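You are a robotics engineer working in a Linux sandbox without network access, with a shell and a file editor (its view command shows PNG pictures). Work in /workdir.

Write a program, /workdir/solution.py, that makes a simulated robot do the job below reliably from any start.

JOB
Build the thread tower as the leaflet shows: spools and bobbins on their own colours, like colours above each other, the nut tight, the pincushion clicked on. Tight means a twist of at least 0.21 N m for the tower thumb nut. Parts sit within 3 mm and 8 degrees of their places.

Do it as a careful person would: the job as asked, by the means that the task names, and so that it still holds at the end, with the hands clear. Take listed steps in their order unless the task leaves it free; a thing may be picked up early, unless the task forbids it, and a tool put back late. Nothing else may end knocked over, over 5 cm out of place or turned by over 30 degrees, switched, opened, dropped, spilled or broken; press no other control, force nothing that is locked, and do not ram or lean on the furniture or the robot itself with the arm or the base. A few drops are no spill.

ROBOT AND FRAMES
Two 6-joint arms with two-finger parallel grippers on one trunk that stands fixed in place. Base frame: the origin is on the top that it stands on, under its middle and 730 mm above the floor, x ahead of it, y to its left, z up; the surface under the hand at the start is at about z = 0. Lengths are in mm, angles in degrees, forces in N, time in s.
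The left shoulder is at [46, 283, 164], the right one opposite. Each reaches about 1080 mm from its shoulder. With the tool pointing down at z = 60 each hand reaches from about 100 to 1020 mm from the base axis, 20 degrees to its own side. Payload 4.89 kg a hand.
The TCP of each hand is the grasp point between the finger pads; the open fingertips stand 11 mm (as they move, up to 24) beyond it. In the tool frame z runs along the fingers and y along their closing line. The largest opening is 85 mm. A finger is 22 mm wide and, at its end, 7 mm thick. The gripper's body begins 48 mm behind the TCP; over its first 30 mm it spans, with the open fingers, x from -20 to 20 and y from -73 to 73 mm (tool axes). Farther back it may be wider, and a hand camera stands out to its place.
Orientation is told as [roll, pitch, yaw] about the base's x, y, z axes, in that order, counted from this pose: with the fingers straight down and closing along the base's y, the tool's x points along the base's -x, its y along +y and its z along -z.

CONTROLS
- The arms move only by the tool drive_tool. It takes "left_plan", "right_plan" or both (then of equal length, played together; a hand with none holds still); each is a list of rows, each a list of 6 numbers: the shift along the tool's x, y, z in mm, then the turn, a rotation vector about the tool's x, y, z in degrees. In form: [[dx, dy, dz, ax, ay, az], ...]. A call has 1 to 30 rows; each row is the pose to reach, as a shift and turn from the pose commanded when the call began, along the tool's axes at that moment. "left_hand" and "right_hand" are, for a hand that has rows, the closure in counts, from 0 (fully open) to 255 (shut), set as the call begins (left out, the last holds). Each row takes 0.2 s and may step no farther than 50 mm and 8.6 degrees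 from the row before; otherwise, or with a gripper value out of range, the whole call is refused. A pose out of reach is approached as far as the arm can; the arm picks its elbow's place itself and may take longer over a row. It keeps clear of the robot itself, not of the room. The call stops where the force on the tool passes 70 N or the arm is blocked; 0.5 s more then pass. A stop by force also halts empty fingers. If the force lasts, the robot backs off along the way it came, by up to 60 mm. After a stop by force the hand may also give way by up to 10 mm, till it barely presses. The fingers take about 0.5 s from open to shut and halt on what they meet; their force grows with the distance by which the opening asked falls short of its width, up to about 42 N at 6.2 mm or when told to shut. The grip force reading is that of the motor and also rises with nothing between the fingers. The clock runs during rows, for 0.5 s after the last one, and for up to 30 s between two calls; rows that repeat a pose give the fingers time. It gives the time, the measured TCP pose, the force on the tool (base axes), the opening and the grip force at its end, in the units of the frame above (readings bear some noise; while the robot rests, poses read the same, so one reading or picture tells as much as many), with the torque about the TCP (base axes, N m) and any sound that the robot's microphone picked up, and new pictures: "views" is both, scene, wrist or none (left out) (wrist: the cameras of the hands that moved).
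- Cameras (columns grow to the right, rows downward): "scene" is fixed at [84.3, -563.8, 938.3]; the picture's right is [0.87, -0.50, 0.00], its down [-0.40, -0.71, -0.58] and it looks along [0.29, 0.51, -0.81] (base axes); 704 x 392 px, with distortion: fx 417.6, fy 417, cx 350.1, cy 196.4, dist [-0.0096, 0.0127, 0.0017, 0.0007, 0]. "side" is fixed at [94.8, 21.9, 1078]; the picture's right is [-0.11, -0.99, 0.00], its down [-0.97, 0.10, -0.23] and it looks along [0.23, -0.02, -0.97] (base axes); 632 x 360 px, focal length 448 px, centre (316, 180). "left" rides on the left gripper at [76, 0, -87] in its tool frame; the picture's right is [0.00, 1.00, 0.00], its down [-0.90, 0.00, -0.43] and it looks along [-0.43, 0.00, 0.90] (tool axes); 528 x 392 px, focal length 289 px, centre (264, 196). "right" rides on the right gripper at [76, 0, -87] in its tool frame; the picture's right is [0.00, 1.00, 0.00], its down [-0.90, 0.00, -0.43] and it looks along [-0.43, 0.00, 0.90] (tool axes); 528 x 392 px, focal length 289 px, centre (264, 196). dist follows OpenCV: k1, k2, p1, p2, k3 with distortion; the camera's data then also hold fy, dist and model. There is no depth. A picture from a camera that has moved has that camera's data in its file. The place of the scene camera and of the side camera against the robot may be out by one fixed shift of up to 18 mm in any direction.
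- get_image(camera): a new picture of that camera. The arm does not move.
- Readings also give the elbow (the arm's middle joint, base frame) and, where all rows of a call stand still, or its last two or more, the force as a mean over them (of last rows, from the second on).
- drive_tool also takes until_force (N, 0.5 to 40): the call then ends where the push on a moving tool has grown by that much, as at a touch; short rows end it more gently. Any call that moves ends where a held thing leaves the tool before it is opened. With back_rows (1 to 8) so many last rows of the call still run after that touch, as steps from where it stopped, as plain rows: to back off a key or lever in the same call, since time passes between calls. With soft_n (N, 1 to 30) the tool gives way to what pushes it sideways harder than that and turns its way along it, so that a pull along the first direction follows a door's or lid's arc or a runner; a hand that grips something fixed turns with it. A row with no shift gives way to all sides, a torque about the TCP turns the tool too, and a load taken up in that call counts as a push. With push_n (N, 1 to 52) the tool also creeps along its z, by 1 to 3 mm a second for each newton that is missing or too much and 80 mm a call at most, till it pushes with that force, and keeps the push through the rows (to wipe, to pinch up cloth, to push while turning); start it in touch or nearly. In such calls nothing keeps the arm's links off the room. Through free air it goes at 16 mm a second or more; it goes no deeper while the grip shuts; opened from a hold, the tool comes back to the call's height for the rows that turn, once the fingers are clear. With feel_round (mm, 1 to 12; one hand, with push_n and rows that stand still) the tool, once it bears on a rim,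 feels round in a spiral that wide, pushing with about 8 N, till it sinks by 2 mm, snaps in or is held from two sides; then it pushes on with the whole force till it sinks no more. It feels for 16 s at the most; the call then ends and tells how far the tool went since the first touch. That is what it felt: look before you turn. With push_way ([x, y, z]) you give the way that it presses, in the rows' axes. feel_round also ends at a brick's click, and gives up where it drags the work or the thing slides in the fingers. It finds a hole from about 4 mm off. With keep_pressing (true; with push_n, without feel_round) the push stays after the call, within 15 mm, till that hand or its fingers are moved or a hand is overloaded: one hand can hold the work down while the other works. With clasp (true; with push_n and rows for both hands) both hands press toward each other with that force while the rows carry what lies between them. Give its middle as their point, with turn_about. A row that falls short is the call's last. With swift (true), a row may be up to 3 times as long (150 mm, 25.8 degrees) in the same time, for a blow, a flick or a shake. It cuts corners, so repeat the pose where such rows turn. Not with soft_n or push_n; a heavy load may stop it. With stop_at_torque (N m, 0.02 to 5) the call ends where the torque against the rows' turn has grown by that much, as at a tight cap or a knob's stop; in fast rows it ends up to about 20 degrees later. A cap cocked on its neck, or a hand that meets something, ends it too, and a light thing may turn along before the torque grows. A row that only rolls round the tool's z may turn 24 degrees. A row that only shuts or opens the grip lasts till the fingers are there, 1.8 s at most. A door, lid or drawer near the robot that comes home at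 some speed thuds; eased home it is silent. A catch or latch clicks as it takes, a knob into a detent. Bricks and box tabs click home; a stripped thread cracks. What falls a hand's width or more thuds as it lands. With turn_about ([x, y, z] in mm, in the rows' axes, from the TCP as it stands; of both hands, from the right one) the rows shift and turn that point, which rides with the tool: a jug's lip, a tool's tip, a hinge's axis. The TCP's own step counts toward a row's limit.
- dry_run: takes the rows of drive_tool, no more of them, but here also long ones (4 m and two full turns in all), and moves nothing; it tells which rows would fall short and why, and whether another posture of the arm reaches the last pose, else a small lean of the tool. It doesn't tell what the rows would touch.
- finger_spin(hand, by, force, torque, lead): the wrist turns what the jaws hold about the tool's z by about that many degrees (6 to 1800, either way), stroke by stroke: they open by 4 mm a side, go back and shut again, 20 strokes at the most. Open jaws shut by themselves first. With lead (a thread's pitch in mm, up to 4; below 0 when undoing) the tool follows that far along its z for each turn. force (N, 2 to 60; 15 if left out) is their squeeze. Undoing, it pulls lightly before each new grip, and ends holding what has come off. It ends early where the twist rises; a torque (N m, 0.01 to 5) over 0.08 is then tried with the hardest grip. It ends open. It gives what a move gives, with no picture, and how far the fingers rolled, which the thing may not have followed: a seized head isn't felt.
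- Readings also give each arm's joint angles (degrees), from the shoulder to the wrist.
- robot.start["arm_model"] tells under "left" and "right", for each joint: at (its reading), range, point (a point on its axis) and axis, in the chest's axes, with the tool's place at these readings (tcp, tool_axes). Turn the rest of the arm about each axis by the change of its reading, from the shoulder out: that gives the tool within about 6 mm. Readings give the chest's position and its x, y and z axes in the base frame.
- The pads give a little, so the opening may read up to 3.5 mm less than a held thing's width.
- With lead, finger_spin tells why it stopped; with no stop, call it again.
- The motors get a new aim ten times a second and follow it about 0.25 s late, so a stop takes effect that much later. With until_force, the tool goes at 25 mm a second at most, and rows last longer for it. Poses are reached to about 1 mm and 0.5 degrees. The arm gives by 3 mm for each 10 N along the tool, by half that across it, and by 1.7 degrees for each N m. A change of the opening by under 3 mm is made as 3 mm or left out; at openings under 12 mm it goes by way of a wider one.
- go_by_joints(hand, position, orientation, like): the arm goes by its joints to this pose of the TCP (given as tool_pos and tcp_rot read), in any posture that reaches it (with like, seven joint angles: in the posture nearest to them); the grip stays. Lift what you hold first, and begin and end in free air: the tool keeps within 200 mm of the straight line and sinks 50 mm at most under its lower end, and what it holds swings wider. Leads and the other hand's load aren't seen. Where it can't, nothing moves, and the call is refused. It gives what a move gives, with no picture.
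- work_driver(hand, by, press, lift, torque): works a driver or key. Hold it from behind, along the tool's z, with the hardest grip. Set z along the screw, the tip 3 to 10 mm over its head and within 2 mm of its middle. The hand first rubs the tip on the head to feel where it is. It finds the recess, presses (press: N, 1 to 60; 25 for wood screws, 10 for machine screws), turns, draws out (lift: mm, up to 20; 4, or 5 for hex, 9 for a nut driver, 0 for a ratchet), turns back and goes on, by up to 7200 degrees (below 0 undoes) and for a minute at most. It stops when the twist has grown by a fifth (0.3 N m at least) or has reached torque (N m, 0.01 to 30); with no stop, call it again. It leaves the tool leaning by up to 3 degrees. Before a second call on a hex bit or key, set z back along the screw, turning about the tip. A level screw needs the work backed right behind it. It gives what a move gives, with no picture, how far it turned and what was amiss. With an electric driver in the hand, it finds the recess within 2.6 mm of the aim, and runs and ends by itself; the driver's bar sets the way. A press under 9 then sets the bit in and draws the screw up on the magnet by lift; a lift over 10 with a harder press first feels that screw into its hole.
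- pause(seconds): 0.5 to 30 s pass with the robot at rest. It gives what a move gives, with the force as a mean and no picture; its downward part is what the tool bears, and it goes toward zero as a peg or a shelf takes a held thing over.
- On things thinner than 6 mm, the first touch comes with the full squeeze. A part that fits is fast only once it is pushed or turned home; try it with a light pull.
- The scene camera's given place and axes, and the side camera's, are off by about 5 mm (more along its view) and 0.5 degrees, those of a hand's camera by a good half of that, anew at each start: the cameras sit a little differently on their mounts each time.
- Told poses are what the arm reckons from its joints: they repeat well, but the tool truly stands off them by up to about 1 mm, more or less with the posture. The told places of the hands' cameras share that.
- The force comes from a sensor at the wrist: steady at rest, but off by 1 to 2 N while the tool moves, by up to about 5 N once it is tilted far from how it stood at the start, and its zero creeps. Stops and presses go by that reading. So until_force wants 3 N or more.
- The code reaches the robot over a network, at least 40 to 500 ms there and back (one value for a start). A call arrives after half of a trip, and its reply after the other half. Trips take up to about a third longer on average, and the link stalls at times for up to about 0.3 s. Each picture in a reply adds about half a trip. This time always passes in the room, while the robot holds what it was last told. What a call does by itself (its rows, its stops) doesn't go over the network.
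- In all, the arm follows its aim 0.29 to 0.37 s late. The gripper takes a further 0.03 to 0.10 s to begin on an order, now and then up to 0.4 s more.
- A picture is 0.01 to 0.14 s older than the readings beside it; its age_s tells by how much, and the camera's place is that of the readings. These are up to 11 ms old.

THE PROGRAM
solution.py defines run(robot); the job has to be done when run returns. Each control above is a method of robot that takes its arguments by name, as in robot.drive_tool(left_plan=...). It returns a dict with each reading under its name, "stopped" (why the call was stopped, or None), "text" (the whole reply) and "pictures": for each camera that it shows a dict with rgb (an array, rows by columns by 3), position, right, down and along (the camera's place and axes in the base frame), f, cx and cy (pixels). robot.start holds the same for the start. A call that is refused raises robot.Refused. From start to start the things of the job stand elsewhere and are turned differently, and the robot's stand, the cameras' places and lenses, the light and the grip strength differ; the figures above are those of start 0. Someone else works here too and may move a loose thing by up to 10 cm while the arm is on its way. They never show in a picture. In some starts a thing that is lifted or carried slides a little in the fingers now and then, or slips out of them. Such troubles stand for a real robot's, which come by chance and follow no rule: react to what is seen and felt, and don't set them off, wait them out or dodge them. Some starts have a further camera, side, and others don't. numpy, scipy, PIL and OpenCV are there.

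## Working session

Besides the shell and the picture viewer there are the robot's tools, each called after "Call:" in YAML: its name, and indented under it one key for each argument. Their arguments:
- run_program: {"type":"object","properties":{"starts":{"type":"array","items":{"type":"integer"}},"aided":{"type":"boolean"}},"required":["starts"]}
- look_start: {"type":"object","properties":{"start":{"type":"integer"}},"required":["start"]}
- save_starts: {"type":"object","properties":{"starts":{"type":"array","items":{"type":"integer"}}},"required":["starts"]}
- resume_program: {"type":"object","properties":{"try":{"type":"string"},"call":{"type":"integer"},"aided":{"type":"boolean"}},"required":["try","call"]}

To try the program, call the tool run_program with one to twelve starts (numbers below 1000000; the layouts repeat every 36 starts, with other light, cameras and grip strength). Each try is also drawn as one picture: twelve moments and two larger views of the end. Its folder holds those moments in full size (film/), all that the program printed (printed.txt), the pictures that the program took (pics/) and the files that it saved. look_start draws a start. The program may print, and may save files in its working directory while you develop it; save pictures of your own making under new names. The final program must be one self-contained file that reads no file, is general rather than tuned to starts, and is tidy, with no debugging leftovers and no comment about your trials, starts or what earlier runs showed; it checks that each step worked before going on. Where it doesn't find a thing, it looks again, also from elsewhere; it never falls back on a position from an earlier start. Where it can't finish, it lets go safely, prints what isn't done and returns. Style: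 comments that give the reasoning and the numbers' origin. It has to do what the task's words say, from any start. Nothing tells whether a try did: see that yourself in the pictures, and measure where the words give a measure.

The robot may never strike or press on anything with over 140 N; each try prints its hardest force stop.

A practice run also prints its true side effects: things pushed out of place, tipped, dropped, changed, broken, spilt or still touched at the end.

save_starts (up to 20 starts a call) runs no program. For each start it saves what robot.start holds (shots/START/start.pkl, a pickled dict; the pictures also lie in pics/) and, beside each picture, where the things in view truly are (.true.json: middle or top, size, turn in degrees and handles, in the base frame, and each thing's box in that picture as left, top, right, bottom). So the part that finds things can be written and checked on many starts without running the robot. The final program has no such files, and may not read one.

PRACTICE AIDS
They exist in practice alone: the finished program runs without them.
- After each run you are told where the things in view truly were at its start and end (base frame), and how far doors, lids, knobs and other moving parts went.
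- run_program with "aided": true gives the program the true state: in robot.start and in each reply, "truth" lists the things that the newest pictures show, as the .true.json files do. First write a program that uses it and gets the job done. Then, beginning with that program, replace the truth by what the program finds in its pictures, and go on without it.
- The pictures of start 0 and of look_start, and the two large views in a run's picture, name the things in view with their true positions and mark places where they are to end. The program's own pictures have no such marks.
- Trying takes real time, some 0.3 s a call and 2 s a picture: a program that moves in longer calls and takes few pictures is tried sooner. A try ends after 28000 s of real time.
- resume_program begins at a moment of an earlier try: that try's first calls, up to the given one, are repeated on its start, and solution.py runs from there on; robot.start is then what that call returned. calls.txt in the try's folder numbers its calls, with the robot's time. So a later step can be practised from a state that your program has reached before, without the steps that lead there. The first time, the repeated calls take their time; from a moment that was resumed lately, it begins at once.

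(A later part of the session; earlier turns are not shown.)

```bash
cd /workdir && cat src/p3.py; cat dev/tail.py; cat dev/build.sh
```

```text
# ------------------------------------------------------------------ the job

@dataclass(frozen=True)
class Step:
    """One picture of the leaflet: which parts go where."""
    kind: Kind
    host: Kind     # the part that gives the place
    height: float  # of the seat above the host's foot
    entry: float   # of the top of the peg or rod above the seat


STEPS = (Step(SPOOL, BASE, 22, 33), Step(LONG, BASE, 22, 164), Step(TIER, BASE, 86, 100),
         Step(BOBBIN, TIER, 8, 15), Step(SHORT, BASE, 112, 74), Step(TOP, BASE, 140, 46),
         Step(NUT, BASE, 166, 20), Step(THIMBLE, TOP, 7, 12), Step(CUSHION, BASE, 177, 9))
NUT_SEAT = 159      # the nut slides to 166, where its thread takes; the rest is screwed
NUT_PITCH = 1.25    # M8
NUT_TWIST = 0.33    # N m: the 0.21 asked for, and half as much again for the sensor's error
JAW_ROOM = 13       # how much wider than a part the jaws open
LEANS = (0, 10, -10, 20, -20, 30, -30, 35, -35, 40, 45, 50)


def grips(kind, place, yaws, leans):
    """Hand poses that hold an upright part with the fingertips' lowest corner at the part's grip height."""
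    slant = np.radians(np.abs(leans))
    heights = kind.tip + GRIP_DEPTH * np.cos(slant) + 11 * np.sin(slant)
    return np.c_[place + heights[:, None] * UP, yaws, leans]


def square(centre, half):
    return centre[:2] - half, centre[:2] + half


class Job:
    def __init__(self, robot):
        self.arms = [Arm(robot, side) for side in ("left", "right")]
        self.tower = []      # the base and what is on it
        self.loose = []      # the parts that wait
        self.furniture = {}  # cylinders for the tray and what stands round it, on each arm's side
        self.middle = 0.0    # y of the line between the two trays
        self.active = None   # the arm that may be near the tower

    @property
    def base(self):
        return self.tower[0]

    def built(self, kind):
        return [part for part in self.tower if part.kind is kind]

    def obstacles(self, but=None):
        floor = [(400, 0, 2000, 0, 0)]
        return floor + cylinders_of(self.tower + self.loose, but) + sum(self.furniture.values(), [])

    def arm_for(self, place):
        return self.arms[0 if place[1] > self.middle else 1]

    # ---- looking

    def park(self, arm):
        """Out to its own side, where the hand is clear of the tower and its camera still sees it."""
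        arm.go([400, 400 * arm.sign, 268, -100 * arm.sign, -15], self.obstacles(), OPENINGS[-1])

    def use(self, arm):
        if self.active not in (None, arm):
            self.park(self.active)
        self.active = arm

    def look_at(self, arm, target, yaw, lean=0, distance=330):
        """A picture of the target from the pose nearest to the wanted one that the arm can take."""
        turns, tilts = (values.ravel() for values in np.meshgrid(np.arange(-180, 180, 15), np.arange(-20, 31, 10)))
        poses = np.c_[np.zeros((len(turns), 3)), yaw + turns, tilts]
        # 20 degrees off the fingers' direction lies the middle of what they leave free.
        sight = distance * np.array([np.sin(np.radians(20)), 0, -np.cos(np.radians(20))])
        poses[:, :3] = target - apply(hand_frame(poses), HAND_EYE + sight)
        poses, obstacles = arm.unwound(poses), self.obstacles()
        opening = None if arm.held else OPENINGS[-1]
        cost = arm.crowding(poses, opening or arm.opening, obstacles, arm.held) + np.hypot(turns, 2 * (tilts - lean)) / 30
        for index in np.argsort(cost)[:min(8, np.isfinite(cost).sum())]:
            corners = arm.route(poses[index], obstacles, opening)
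            if corners:
                arm.follow(corners, opening)
                break
        return arm.look()

    def find_base(self, arm):
        """Find the base, and use its discs as a target to calibrate this arm's camera on."""
        self.use(arm)
        guesses = [part.place for part in self.tower] + [(300, 0, 0), (260, 150, 0), (260, -150, 0), (450, 0, 0)]
        for guess in guesses:
            view = self.look_at(arm, guess, -45 * arm.sign, 0, 400)
            found = candidates(BASE, [view], square(np.array(guess), 250), levels=(0,))
            if not found or found[0].quality < 0.55:
                continue
            views = [view] + [self.look_at(arm, found[0].place + 40 * UP, yaw * arm.sign, lean)
                              for yaw, lean in ((-115, 0), (-35, -20), (45, 20))]
            base = calibrate(arm, views, found[0])
            trace("base", arm.side, base.place, base.yaw, base.quality, arm.mount[:3, 3])  # dev
            if base.quality > 0.7 and measure(base, views[-1:]).quality > 0.7:
                turn_to_orange(base, views)
                return base
        raise Trouble("the base is nowhere to be seen")

    def side_area(self, arm):
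        return square(np.array([350, self.middle + 280 * arm.sign]), np.array([250, 220]))

    def furnish(self, arm, views):
        """Note the tray's rim as an obstacle, and keep off what stands beside it: the leaflet or the basket."""
        corners = find_tray(views, self.side_area(arm))
        if corners is None:
            return
        low, high = corners.min(0), corners.max(0)
        outer = corners + 5 * np.sign(corners - corners.mean(0))
        things = [(x, y, 5, 0, 14) for start, end in zip(outer, np.roll(outer, 1, 0))
                  for x, y in np.linspace(start, end, 36, endpoint=False)]
        if arm.sign > 0:  # the basket, 90 high, begins 60 beside the left tray
            things += [(x, high[1] + 130, 70, 0, 95) for x in np.linspace(low[0] + 50, high[0] - 50, 5)]
        else:             # the leaflet leans back from the right tray's far rim by 0.63 of its height
            things += [(high[0] + 45 + 0.63 * z, y, 25, 0, z + 15)
                       for z in range(0, 270, 30) for y in np.arange(low[1] - 40, high[1] + 50, 30)]
        self.furniture[arm] = things

    def take_stock(self, views, area):
        """Replace what is known of the loose parts in an area by what these views show."""
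        def covered(part):
            inside = (part.place[:2] > area[0]).all() and (part.place[:2] < area[1]).all()
            return inside and sum(visible_outline([part], view, self.tower)[1] for view in views) > 1.2

        kinds = [kind for kind in LOOSE_KINDS if len(self.built(kind)) < kind.count]
        found = find_parts(kinds, views, area, self.tower)
        kept = [part for part in self.loose if not covered(part)
                and all(norm(part.place - other.place) > 15 for other in found)]
        self.loose = []
        for kind in kinds:
            fresh, older = ([part for part in parts if part.kind is kind] for parts in (found, kept))
            if kind.count == len(COLOURS) and fresh:
                # Each colour is there once, so the hues are shared out among those still wanted.
                wanted = [colour for colour in range(6) if all(part.colour != colour for part in self.built(kind))]
                hues = np.array([tint(part, views, found + self.tower)[0] for part in fresh])
                misfit = np.minimum(np.abs(wrapped(hues[:, None] - HUES[wanted])), 40)
                for row, column in zip(*linear_sum_assignment(misfit ** 2)):
                    fresh[row].colour = wanted[column] if misfit[row, column] < 40 else None
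                fresh = [part for part in fresh if part.colour is not None]
                older = [part for part in older if all(part.colour != other.colour for other in fresh)]
            self.loose += fresh + older
        trace("stock", [(p.name, p.place.round(1).tolist(), round(p.quality, 2)) for p in found])  # dev

    def survey(self, arm, attempt=0):
        """Look over an arm's tray and the table round it from four sides; on each attempt from other ones."""
        self.use(arm)
        y, twist = self.middle + 270 * arm.sign, (0, 30, -30)[attempt % 3]
        views = [self.look_at(arm, (x, y, 0), (yaw + twist) * arm.sign, 0, distance)
                 for x, yaw, distance in ((350, 60, 360), (280, 0, 330), (440, 0, 330), (350, -70, 360))]
        if arm not in self.furniture:
            self.furnish(arm, views)
        self.take_stock(views, self.side_area(arm))

    def search_round(self, place):
        """Look closely at the ground round a place, from three sides."""
        arm = self.arm_for(place)
        self.use(arm)
        views = [self.look_at(arm, place, yaw * arm.sign, 0, 340) for yaw in (60, -30, -120)]
        self.take_stock(views, square(place, 190))

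    def waiting(self, kind):
        """The loose parts of a kind.  If none is known, look again, and ever farther afield."""
        home = self.arms[0 if kind in (SPOOL, BOBBIN, LONG, SHORT) else 1]
        other = self.arms[home is self.arms[0]]
        searches = [(self.survey, home, 1), (self.survey, other, 1)]
        searches += [(self.search_round, np.array([x, self.middle + y * home.sign, 0.0]))
                     for x, y in ((170, 130), (480, 100), (170, -130), (560, 330), (480, -100), (330, 520))]
        searches += [(self.survey, home, 2)]
        while not any(part.kind is kind for part in self.loose):
            if not searches:
                raise LookupError(f"no {kind.name} is to be found")
            search, *where = searches.pop(0)
            search(*where)
        return [part for part in self.loose if part.kind is kind]

    def tower_in(self, view, also=()):
        """The base as this view shows it, judged by everything on it."""
        seen = measure(self.base, [view], self.tower + list(also), self.tower[1:], spread=(3, 3, 0.5, 0, 0, 2))
        trace("tower", seen.place - self.base.place, round(wrapped(seen.yaw - self.base.yaw), 2), "q %.2f shown %.2f" % (seen.quality, seen.shown))  # dev
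        return seen

    def shift_tower(self, motion):
        for part in self.tower:
            part.pose = motion @ part.pose

    def refind_tower(self, arm):
        """The tower isn't where it was: find its uppermost ring of discs again."""
        mark = (self.built(TIER) or self.tower)[0]
        views = [self.look_at(arm, self.base.place + 70 * UP, yaw * arm.sign, -10) for yaw in (-110, -20)]
        hiding = [arm.load] if arm.held else []
        found = [measure(mark, views, self.tower + hiding)]
        found += candidates(mark.kind, views, square(mark.place, 200), levels=mark.place[2:])
        best = max(found, key=lambda part: part.quality)
        trace("refind", best.place - mark.place, best.quality)  # dev
        if best.quality < 0.5:
            raise Trouble("the tower can't be made out")
        turn_to_orange(best, views)
        self.shift_tower(best.pose @ inverse(mark.pose))

    # ---- taking

    def seat_for(self, step, part):
        """The frame in which the part is to end."""
        host = self.built(step.host)[0]
        if step.kind.count == 1:
            return host.pose @ frame(step.height * UP)
        if part.colour is not None:
            return frame(host.spot(part.colour, step.height))
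        free = [spot for spot in (host.spot(index, step.height) for index in range(2))
                if all(norm(spot - other.place) > 20 for other in self.built(step.kind))]
        return frame(min(free, key=lambda spot: norm(spot - part.place)))

    def grasps(self, arm, part, seat):
        """Ways to take a part and set it on its seat, as (cost, taking pose, setting pose), the best first."""
        kind, yaws = part.kind, np.arange(0.0, 360, 5)
        obstacles, opening, ways = self.obstacles(but=part), kind.width + JAW_ROOM, []
        for lean in LEANS:
            leans = np.full(len(yaws), float(lean))
            takes = arm.unwound(grips(kind, part.place, yaws, leans))
            sets = arm.unwound(grips(kind, seat[:3, 3], yaws + azimuth(seat[:3, 0]) - part.yaw, leans))
            cost = (arm.crowding(takes, opening, obstacles)[:, None] + arm.crowding(sets, opening, obstacles)
                    + np.abs(takes[:, 3, None] - sets[:, 3]) / 300 + np.abs(takes[:, 3, None] - arm.pose[3]) / 600
                    + abs(lean) / 15)
            # A tier has to arrive turned like the base (the thimble tier: or half a turn from that).
            turn = yaws - yaws[:, None]
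            cost[turn % {TIER: 360, TOP: 180}.get(kind, 5) != 0] = np.inf
            ways += [(row.min(), take, sets[row.argmin()]) for take, row in zip(takes, cost) if np.isfinite(row.min())]
            if sum(way[0] < abs(lean) / 15 + 0.6 for way in ways) > 5:
                break  # more lean could only cost more
        return sorted(ways, key=lambda way: way[0])

    def approach(self, arm, part, seat):
        """Bring the open jaws over a part.  Returns the poses for taking and for setting it."""
        opening = part.kind.width + JAW_ROOM
        for cost, take, put in self.grasps(arm, part, seat)[:40]:
            hover = raised(take, part.kind.height - part.kind.tip + 32)
            corners = arm.route(hover, self.obstacles(), opening, onward=[take])
            if corners:
                trace("grasp", part.name, round(cost, 2), take, put)  # dev
                arm.follow(corners, opening)
                return take, put
        raise Trouble(f"there is no room to grip the {part.name}")

    def check_loose(self, view, target):
        """Measure the target afresh.  If it or a neighbour has left its place, find them again."""
        others = self.loose + self.tower
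        for part in self.loose:
            if norm((part.place - target.place)[:2]) > 130:
                continue
            seen = measure(part, [view], others, reach=5.0)
            if part is target or seen.shown > 0.8 and seen.quality < 0.5: trace("hover", part.name, part is target, seen.place - part.place, round(wrapped(seen.yaw - part.yaw), 1), "q %.2f shown %.2f" % (seen.quality, seen.shown))  # dev
            if part is target and seen.quality > 0.45:
                part.pose = seen.pose
            elif part is target or seen.shown > 0.9 and seen.quality < 0.3:
                self.search_round(part.place * [1, 1, 0])
                raise Trouble(f"the {part.name} has been moved")

    def take(self, arm, part, seat):
        """Pick a part up.  Returns the yaw at which the hand is to set it."""
        planned_at = part.place.copy()
        take, put = self.approach(arm, part, seat)
        self.check_loose(arm.look(), part)
        take[:3] += part.place - planned_at
        if norm(part.place - planned_at) > 1.5:
            arm.move(raised(take, arm.pose[2] - take[2]))
        if arm.move(take, step=5, until_force=8) and arm.pose[2] > take[2] + 3:
            raise Trouble(f"the fingers met something beside the {part.name}")
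        arm.jaws(0)
        if abs(arm.opening - part.kind.width) > 4:
            raise Trouble(f"the jaws missed the {part.name}")
        hold = inverse(arm.hand) @ part.pose
        hold[1, 3] = 0  # closing, the jaws have drawn it to their middle
        arm.held = Part(part.kind, hold, part.colour)
        self.loose.remove(part)
        return put[3]

    # ---- setting

    def check_hold(self, arm, view):
        """See whether the part has slid in the fingers, and if so, how it sits now."""
        load = arm.load
        near = measure(load, [view], axes=frame(arm.hand[:3, 3], arm.pose[3]), spread=(1, 1, 0, 0, 0, 1))
        free = measure(load, [view], axes=frame(arm.hand[:3, 3], arm.pose[3]), spread=(4, 1, 4, 0, 6, 4), reach=8.0)
        for p in (near, free): trace("hold", load.name, frame(yaw=arm.pose[3])[:3, :3].T @ (p.place - load.place), Rotation.from_matrix(p.pose[:3, :3] @ load.pose[:3, :3].T).as_rotvec(degrees=True) @ frame(yaw=arm.pose[3])[:3, :3], "q %.2f shown %.2f" % (p.quality, p.shown))  # dev
        if near.quality > 0.5:
            arm.held.pose = inverse(arm.hand) @ near.pose

    def setting_pose(self, arm, seat, yaw):
        """The hand's pose that puts the held part on the seat, with about this yaw."""
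        pose = hand_pose(seat @ inverse(arm.held.pose))
        period = {TIER: 360, TOP: 180}.get(arm.held.kind, 0.1)
        turn = period * np.round((yaw - pose[3]) / period)
        return arm.unwound(hand_pose(seat @ frame(yaw=turn) @ inverse(arm.held.pose)))

    def line_up(self, arm, step, yaw):
        """Carry the part over its peg, and see there where both are.  Returns the seat and the pose for it."""
        seat = self.seat_for(step, arm.load)
        for _ in range(3):
            arm.go(raised(self.setting_pose(arm, seat, yaw), step.entry + 14), self.obstacles())
            view = arm.look()
            self.check_hold(arm, view)
            seen = self.tower_in(view, [arm.load])
            if step.kind.spots:  # a tier hides the tower from its own hand
                seen = self.tower_in(self.arms[arm is self.arms[0]].look(), [arm.load])
            if seen.quality > 0.45 and norm(seen.place - self.base.place) < 2.5:
                goal = self.setting_pose(arm, seat, yaw)
                arm.move(raised(goal, step.entry + 6))
                return seat, goal
            before = self.base.pose
            self.refind_tower(arm)
            seat = self.base.pose @ inverse(before) @ seat
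        raise Trouble("the tower doesn't stay where it is seen")

    def thread(self, arm, step, goal):
        """Lower the part over its peg until it bears on its seat.  Where it meets a rim, feel for the hole."""
        for _ in range(5):
            arm.move(raised(goal, -3), step=4, until_force=4)
            trace("thread", arm.hand[2, 3] - goal[2])  # dev
            if arm.hand[2, 3] < goal[2] + 3:
                return
            arm.press(8, feel_round=4)
            trace("felt", arm.pose - goal)  # dev
            goal = raised(arm.pose, goal[2] - arm.pose[2])
        raise Trouble(f"the {arm.held.name} doesn't go on")

    def click_on(self, arm, goal):
        """Press the pincushion on the stud, a little harder each time, until it snaps home and stands a pull."""
        arm.move(raised(goal, -3), step=3, until_force=4)
        trace("touch", arm.hand[2, 3] - goal[2])  # dev
        for force in (8, 14, 20, 28, 36, 44, 52):
            if "heard" in arm.press(force, rows=5):
                break
        trace("pressed", force, arm.hand[2, 3] - goal[2])  # dev
        if not arm.move(raised(goal, 6), step=1, until_force=force + 3):
            raise Trouble("the pincushion hasn't clicked on")

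    def let_go(self, arm):
        """Open the jaws and draw them up, clear of the part."""
        kind, arm.held = arm.held.kind, None
        arm.jaws(kind.width + JAW_ROOM)
        arm.move(raised(arm.pose, kind.height - kind.tip + 32), step=15)

    def check_seat(self, arm, part):
        """See that a part sits where it should; a tier's own turn is noted, since it has play on the rod."""
        views = [arm.look()]
        if part.kind.spots:
            views = [self.look_at(arm, part.place, yaw * arm.sign, 0, 250) for yaw in (0, -90)]
        seen = measure(part, views, self.tower, spread=(0.5, 0.5, 3, 0, 0, 4))
        trace("seat", part.name, seen.place - part.place, round(wrapped(seen.yaw - part.yaw), 2), "q %.2f shown %.2f" % (seen.quality, seen.shown))  # dev
        if part.kind.spots:
            part.pose = frame(part.place, seen.yaw)

    def fit(self, step):
        """Fetch one part of a step and set it on the tower."""
        part = max(self.waiting(step.kind), key=lambda part: part.quality if step.kind is THIMBLE else -abs(part.place[1] - self.middle))
        arm = self.arm_for(part.place)
        self.use(arm)
        yaw = self.take(arm, part, self.seat_for(step, part))
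        seat, goal = self.line_up(arm, step, yaw)
        if step.kind is CUSHION:
            self.click_on(arm, goal)
        else:
            self.thread(arm, step, goal)
        part = Part(part.kind, frame(seat[:3, 3], arm.load.yaw), part.colour)
        self.let_go(arm)
        self.tower.append(part)
        self.check_seat(arm, part)

    def tighten(self):
        """Screw the nut down with the upright hand until the twist is reached."""
        nut, arm = self.built(NUT)[0], self.active
        grip = grips(NUT, nut.place, [0.0], np.zeros(1))[0]
        grip[3] = arm.pan(grip)[0] + 60
        arm.go(raised(grip, 40), self.obstacles(), NUT.width + JAW_ROOM)
        arm.move(grip, step=5, until_force=8)
        for _ in range(6):
            stopped = arm.spin(by=1800, lead=NUT_PITCH, torque=NUT_TWIST)["stopped"]
            if stopped:
                break
        trace("nut", arm.hand[2, 3] - grip[2], stopped)  # dev
        arm.move(raised(arm.pose, 45), step=15)
        nut.pose = self.base.pose @ frame(NUT_SEAT * UP)
        self.check_seat(arm, nut)
        self.check_seat(arm, self.built(TOP)[0])

    def recover(self):
        """After trouble: get the hand free, and look at what lies under it."""
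        arm = self.active
        arm.held = None
        arm.jaws(min(arm.opening + JAW_ROOM, OPENINGS[-1]))
        place = arm.pose[:3] * [1, 1, 0]
        self.search_round(place)

    def build(self):
        left, right = self.arms
        self.park(left)
        self.tower = [self.find_base(right)]
        self.middle = self.base.place[1]
        self.survey(right)
        base = self.find_base(left)
        # The arms' reckonings differ by a mm or two; more than that means that the base was moved.
        if norm(base.place - self.base.place) < 5:
            left.offset = self.base.place - base.place
        else:
            self.tower = [base]
        self.survey(left)
        for step in STEPS:
            troubles = 0
            while len(self.built(step.kind)) < step.kind.count:
                try:
                    self.fit(step)
                except Trouble as trouble:
                    print(f"Trying again: {trouble}.")
                    trace("TROUBLE", trouble)  # dev
                    troubles += 1
                    if troubles > 3:
                        raise
                    if "moved" not in str(trouble):
                        self.recover()
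            if step.kind is NUT:
                self.tighten()
        self.park(self.active)


def run(robot):
    job = Job(robot)
    try:
        job.build()
        print("The thread tower is built.")
    except (Trouble, LookupError) as trouble:
        print(f"Not finished: {trouble}.")


# ---- dev harness
import pickle as _pk, traceback as _tb, time as _tm
np.set_printoptions(precision=2, suppress=True, linewidth=250)
_T=[0.0]; _LOG=[]; _OUT=[]
def trace(*a):
    _OUT.append('%6.1f #%d '%(_T[0],len(_LOG)-1)+' '.join(str(round(float(x),2)) if isinstance(x,float) else str(x) for x in a))
def extras(r): return [l for l in r['text'].split('\n') if not l.startswith(('left','right','chest','time','head'))]
class _Rec:
    def __init__(s,r): s.r=r; s.start=r.start; s.Refused=r.Refused; _LOG.append(('start',{},{k:v for k,v in r.start.items() if k!='pictures'}))
    def __getattr__(s,n):
        def f(**k):
            try: o=getattr(s.r,n)(**k)
            except s.r.Refused as e: _LOG.append((n,k,str(e))); raise
            _LOG.append((n,k,{a:b for a,b in o.items() if a!='truth' or o.get('pictures')})); _T[0]=o.get('time',_T[0]); return o
        return f
_run=run
def run(robot):
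    t=_tm.process_time()
    try: _run(_Rec(robot))
    except Exception: trace('CRASH',_tb.format_exc()); print(_tb.format_exc())
    trace('cpu',_tm.process_time()-t)
    open('trace.txt','w').write('\n'.join(_OUT)+'\n'); _pk.dump(_LOG,open('log.pkl','wb'))
#!/bin/bash
cd /workdir
if [ "$1" = final ]; then cat src/p1.py src/p2.py src/p3.py | grep -v '# dev$' > solution.py
else cat src/p1.py src/p2.py src/p3.py $1 dev/tail.py > solution.py; fi
python3 -c "import ast;ast.parse(open('solution.py').read())"; wc -l solution.py
```

```bash
cd /workdir && dev/build.sh
```

```text
1228 solution.py
```

Call:
run_program:
  starts: [0,3,14]
  aided: true

```text
start 0: the program ran to its end; ended at 1112 s after 579 calls; force stops 0; side effects: none; picture: runs/015_start0/film.png
truly, at the start (base frame, mm): thread tower base middle [320.0, -40.0, 93.0], turned -90.0 degrees; wooden spool middle [432.0, 312.0, 30.0], turned 177.0 degrees; matching bobbin middle [361.0, 239.0, 13.0], turned 133.0 degrees; wooden spool middle [358.0, 326.0, 30.0], turned -90.0 degrees; matching bobbin middle [295.0, 226.0, 13.0], turned -179.0 degrees; wooden spool middle [400.0, 186.0, 30.0], turned -31.0 degrees; matching bobbin middle [238.0, 326.0, 13.0], turned -90.0 degrees; wooden spool middle [261.0, 177.0, 30.0], turned -101.0 degrees; matching bobbin middle [486.0, 170.0, 6.0], turned -153.0 degrees; wooden spool middle [422.0, 260.0, 30.0], turned -90.0 degrees; matching bobbin middle [229.0, 221.0, 13.0], turned -171.0 degrees; wooden spool middle [489.0, 251.0, 23.0], turned -58.0 degrees; matching bobbin middle [307.0, 295.0, 13.0], turned -56.0 degrees; long column middle [395.0, 132.0, 39.0], turned -3.0 degrees; short column middle [342.0, 132.0, 21.0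], turned -90.0 degrees; bobbin tier middle [412.0, -382.0, 20.0], turned -90.0 degrees
truly, at the end (base frame, mm): thread tower base middle [320.0, -40.0, 93.0], turned -90.0 degrees; wooden spool middle [260.0, -75.0, 45.0], turned 178.0 degrees; matching bobbin middle [277.0, -64.0, 100.0], turned 133.0 degrees; wooden spool middle [320.0, -110.0, 45.0], turned -92.0 degrees; matching bobbin middle [320.0, -90.0, 100.0], turned 180.0 degrees; wooden spool middle [381.0, -75.0, 45.0], turned -31.0 degrees; matching bobbin middle [362.0, -66.0, 100.0], turned -101.0 degrees; wooden spool middle [381.0, -5.0, 45.0], turned -98.0 degrees; matching bobbin middle [364.0, -16.0, 100.0], turned -153.0 degrees; wooden spool middle [320.0, 30.0, 45.0], turned -90.0 degrees; matching bobbin middle [321.0, 10.0, 100.0], turned -106.0 degrees; wooden spool middle [259.0, -5.0, 45.0], turned -58.0 degrees; matching bobbin middle [278.0, -14.0, 100.0], turned -58.0 degrees; long column middle [320.0, -40.0, 54.0], turned -3.0 degrees; short column middle [320.0, -40.0, 126.0], turned -91.0 degrees; bobbin tier middle [320.0, -40.0, 99.0], turned -91.0 degrees
Trying again: the orange spool has been moved.
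Trying again: the pincushion hasn't clicked on.
Not finished: no pincushion is to be found.

start 3: the program ran to its end; ended at 1120 s after 620 calls; force stops 0; side effects: none; picture: runs/015_start3/film.png
truly, at the start (base frame, mm): thread tower base middle [271.0, 9.0, 93.0], turned -95.0 degrees; wooden spool middle [285.0, 378.0, 30.0], turned -152.0 degrees; matching bobbin middle [247.0, 284.0, 13.0], turned -107.0 degrees; wooden spool middle [440.0, 344.0, 23.0], turned -44.0 degrees; matching bobbin middle [334.0, 330.0, 13.0], turned 86.0 degrees; wooden spool middle [372.0, 244.0, 30.0], turned -90.0 degrees; matching bobbin middle [227.0, 377.0, 13.0], turned -159.0 degrees; wooden spool middle [441.0, 267.0, 23.0], turned 110.0 degrees; matching bobbin middle [189.0, 228.0, 13.0], turned 30.0 degrees; wooden spool middle [372.0, 310.0, 30.0], turned -90.0 degrees; matching bobbin middle [442.0, 199.0, 6.0], turned -76.0 degrees; wooden spool middle [285.0, 237.0, 30.0], turned 68.0 degrees; matching bobbin middle [298.0, 304.0, 13.0], turned 78.0 degrees; long column middle [363.0, 194.0, 39.0], turned -120.0 degrees; short column middle [277.0, 180.0, 21.0], turned -99.0 degrees; bobbin tier middle [362.0, -332.0, 20.0], turned -90.0 degrees
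truly, at the end (base frame, mm): thread tower base middle [260.0, 6.0, 93.0], turned -88.0 degrees; wooden spool middle [200.0, -31.0, 45.0], turned -142.0 degrees; matching bobbin middle [218.0, -20.0, 100.0], turned -89.0 degrees; wooden spool middle [261.0, -64.0, 45.0], turned -20.0 degrees; matching bobbin middle [262.0, -43.0, 100.0], turned 88.0 degrees; wooden spool middle [321.0, -28.0, 45.0], turned -88.0 degrees; matching bobbin middle [304.0, -17.0, 100.0], turned -55.0 degrees; wooden spool middle [319.0, 42.0, 45.0], turned 114.0 degrees; matching bobbin middle [301.0, 34.0, 100.0], turned 94.0 degrees; wooden spool middle [258.0, 76.0, 45.0], turned -88.0 degrees; matching bobbin middle [257.0, 57.0, 100.0], turned -36.0 degrees; wooden spool middle [198.0, 39.0, 45.0], turned 72.0 degrees; matching bobbin middle [215.0, 29.0, 100.0], turned 65.0 degrees; long column middle [259.0, 6.0, 54.0], turned -115.0 degrees; short column middle [260.0, 6.0, 126.0], turned -97.0 degrees; bobbin tier middle [260.0, 6.0, 99.0], turned -87.0 degrees
Trying again: the purple spool has been moved.
Trying again: the right arm has no clear way.
Trying again: the pincushion hasn't clicked on.
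Not finished: no pincushion is to be found.

start 14: the program ran to its end; ended at 1278 s after 827 calls; force stops 0; side effects: none; picture: runs/015_start14/film.png
truly, at the start (base frame, mm): thread tower base middle [216.0, -25.0, 93.0], turned 176.0 degrees; wooden spool middle [283.0, 185.0, 30.0], turned 110.0 degrees; matching bobbin middle [238.0, 260.0, 13.0], turned -90.0 degrees; wooden spool middle [491.0, 173.0, 23.0], turned -23.0 degrees; matching bobbin middle [339.0, 236.0, 13.0], turned -3.0 degrees; wooden spool middle [385.0, 322.0, 30.0], turned 18.0 degrees; matching bobbin middle [238.0, 326.0, 13.0], turned -90.0 degrees; wooden spool middle [302.0, 306.0, 30.0], turned 28.0 degrees; matching bobbin middle [494.0, 265.0, 6.0], turned -18.0 degrees; wooden spool middle [486.0, 316.0, 23.0], turned 155.0 degrees; matching bobbin middle [238.0, 194.0, 13.0], turned -90.0 degrees; wooden spool middle [336.0, 179.0, 30.0], turned -114.0 degrees; matching bobbin middle [221.0, 157.0, 13.0], turned -62.0 degrees; long column middle [411.0, 115.0, 39.0], turned 129.0 degrees; short column middle [342.0, 132.0, 21.0], turned -90.0 degrees; bobbin tier middle [405.0, -375.0, 20.0], turned -91.0 degrees
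truly, at the end (base frame, mm): thread tower base middle [214.0, -26.0, 93.0], turned 175.0 degrees; wooden spool middle [184.0, 37.0, 45.0], turned 109.0 degrees; matching bobbin middle [190.0, 18.0, 100.0], turned -126.0 degrees; wooden spool middle [144.0, -20.0, 45.0], turned -12.0 degrees; matching bobbin middle [164.0, -24.0, 100.0], turned 1.0 degrees; wooden spool middle [173.0, -83.0, 45.0], turned 16.0 degrees; matching bobbin middle [187.0, -68.0, 100.0], turned 153.0 degrees; wooden spool middle [243.0, -90.0, 45.0], turned 27.0 degrees; matching bobbin middle [237.0, -70.0, 100.0], turned -35.0 degrees; wooden spool middle [284.0, -33.0, 45.0], turned 113.0 degrees; matching bobbin middle [264.0, -28.0, 100.0], turned -86.0 degrees; wooden spool middle [254.0, 30.0, 45.0], turned -142.0 degrees; matching bobbin middle [240.0, 16.0, 100.0], turned -163.0 degrees; long column middle [213.0, -26.0, 54.0], turned 128.0 degrees; short column middle [214.0, -27.0, 126.0], turned -97.0 degrees; bobbin tier middle [214.0, -26.0, 99.0], turned 178.0 degrees
Trying again: the left arm has no clear way.
Trying again: the left arm has no clear way.
Trying again: the left arm has no clear way.
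Trying again: the pincushion hasn't clicked on.
Not finished: no pincushion is to be found.
```

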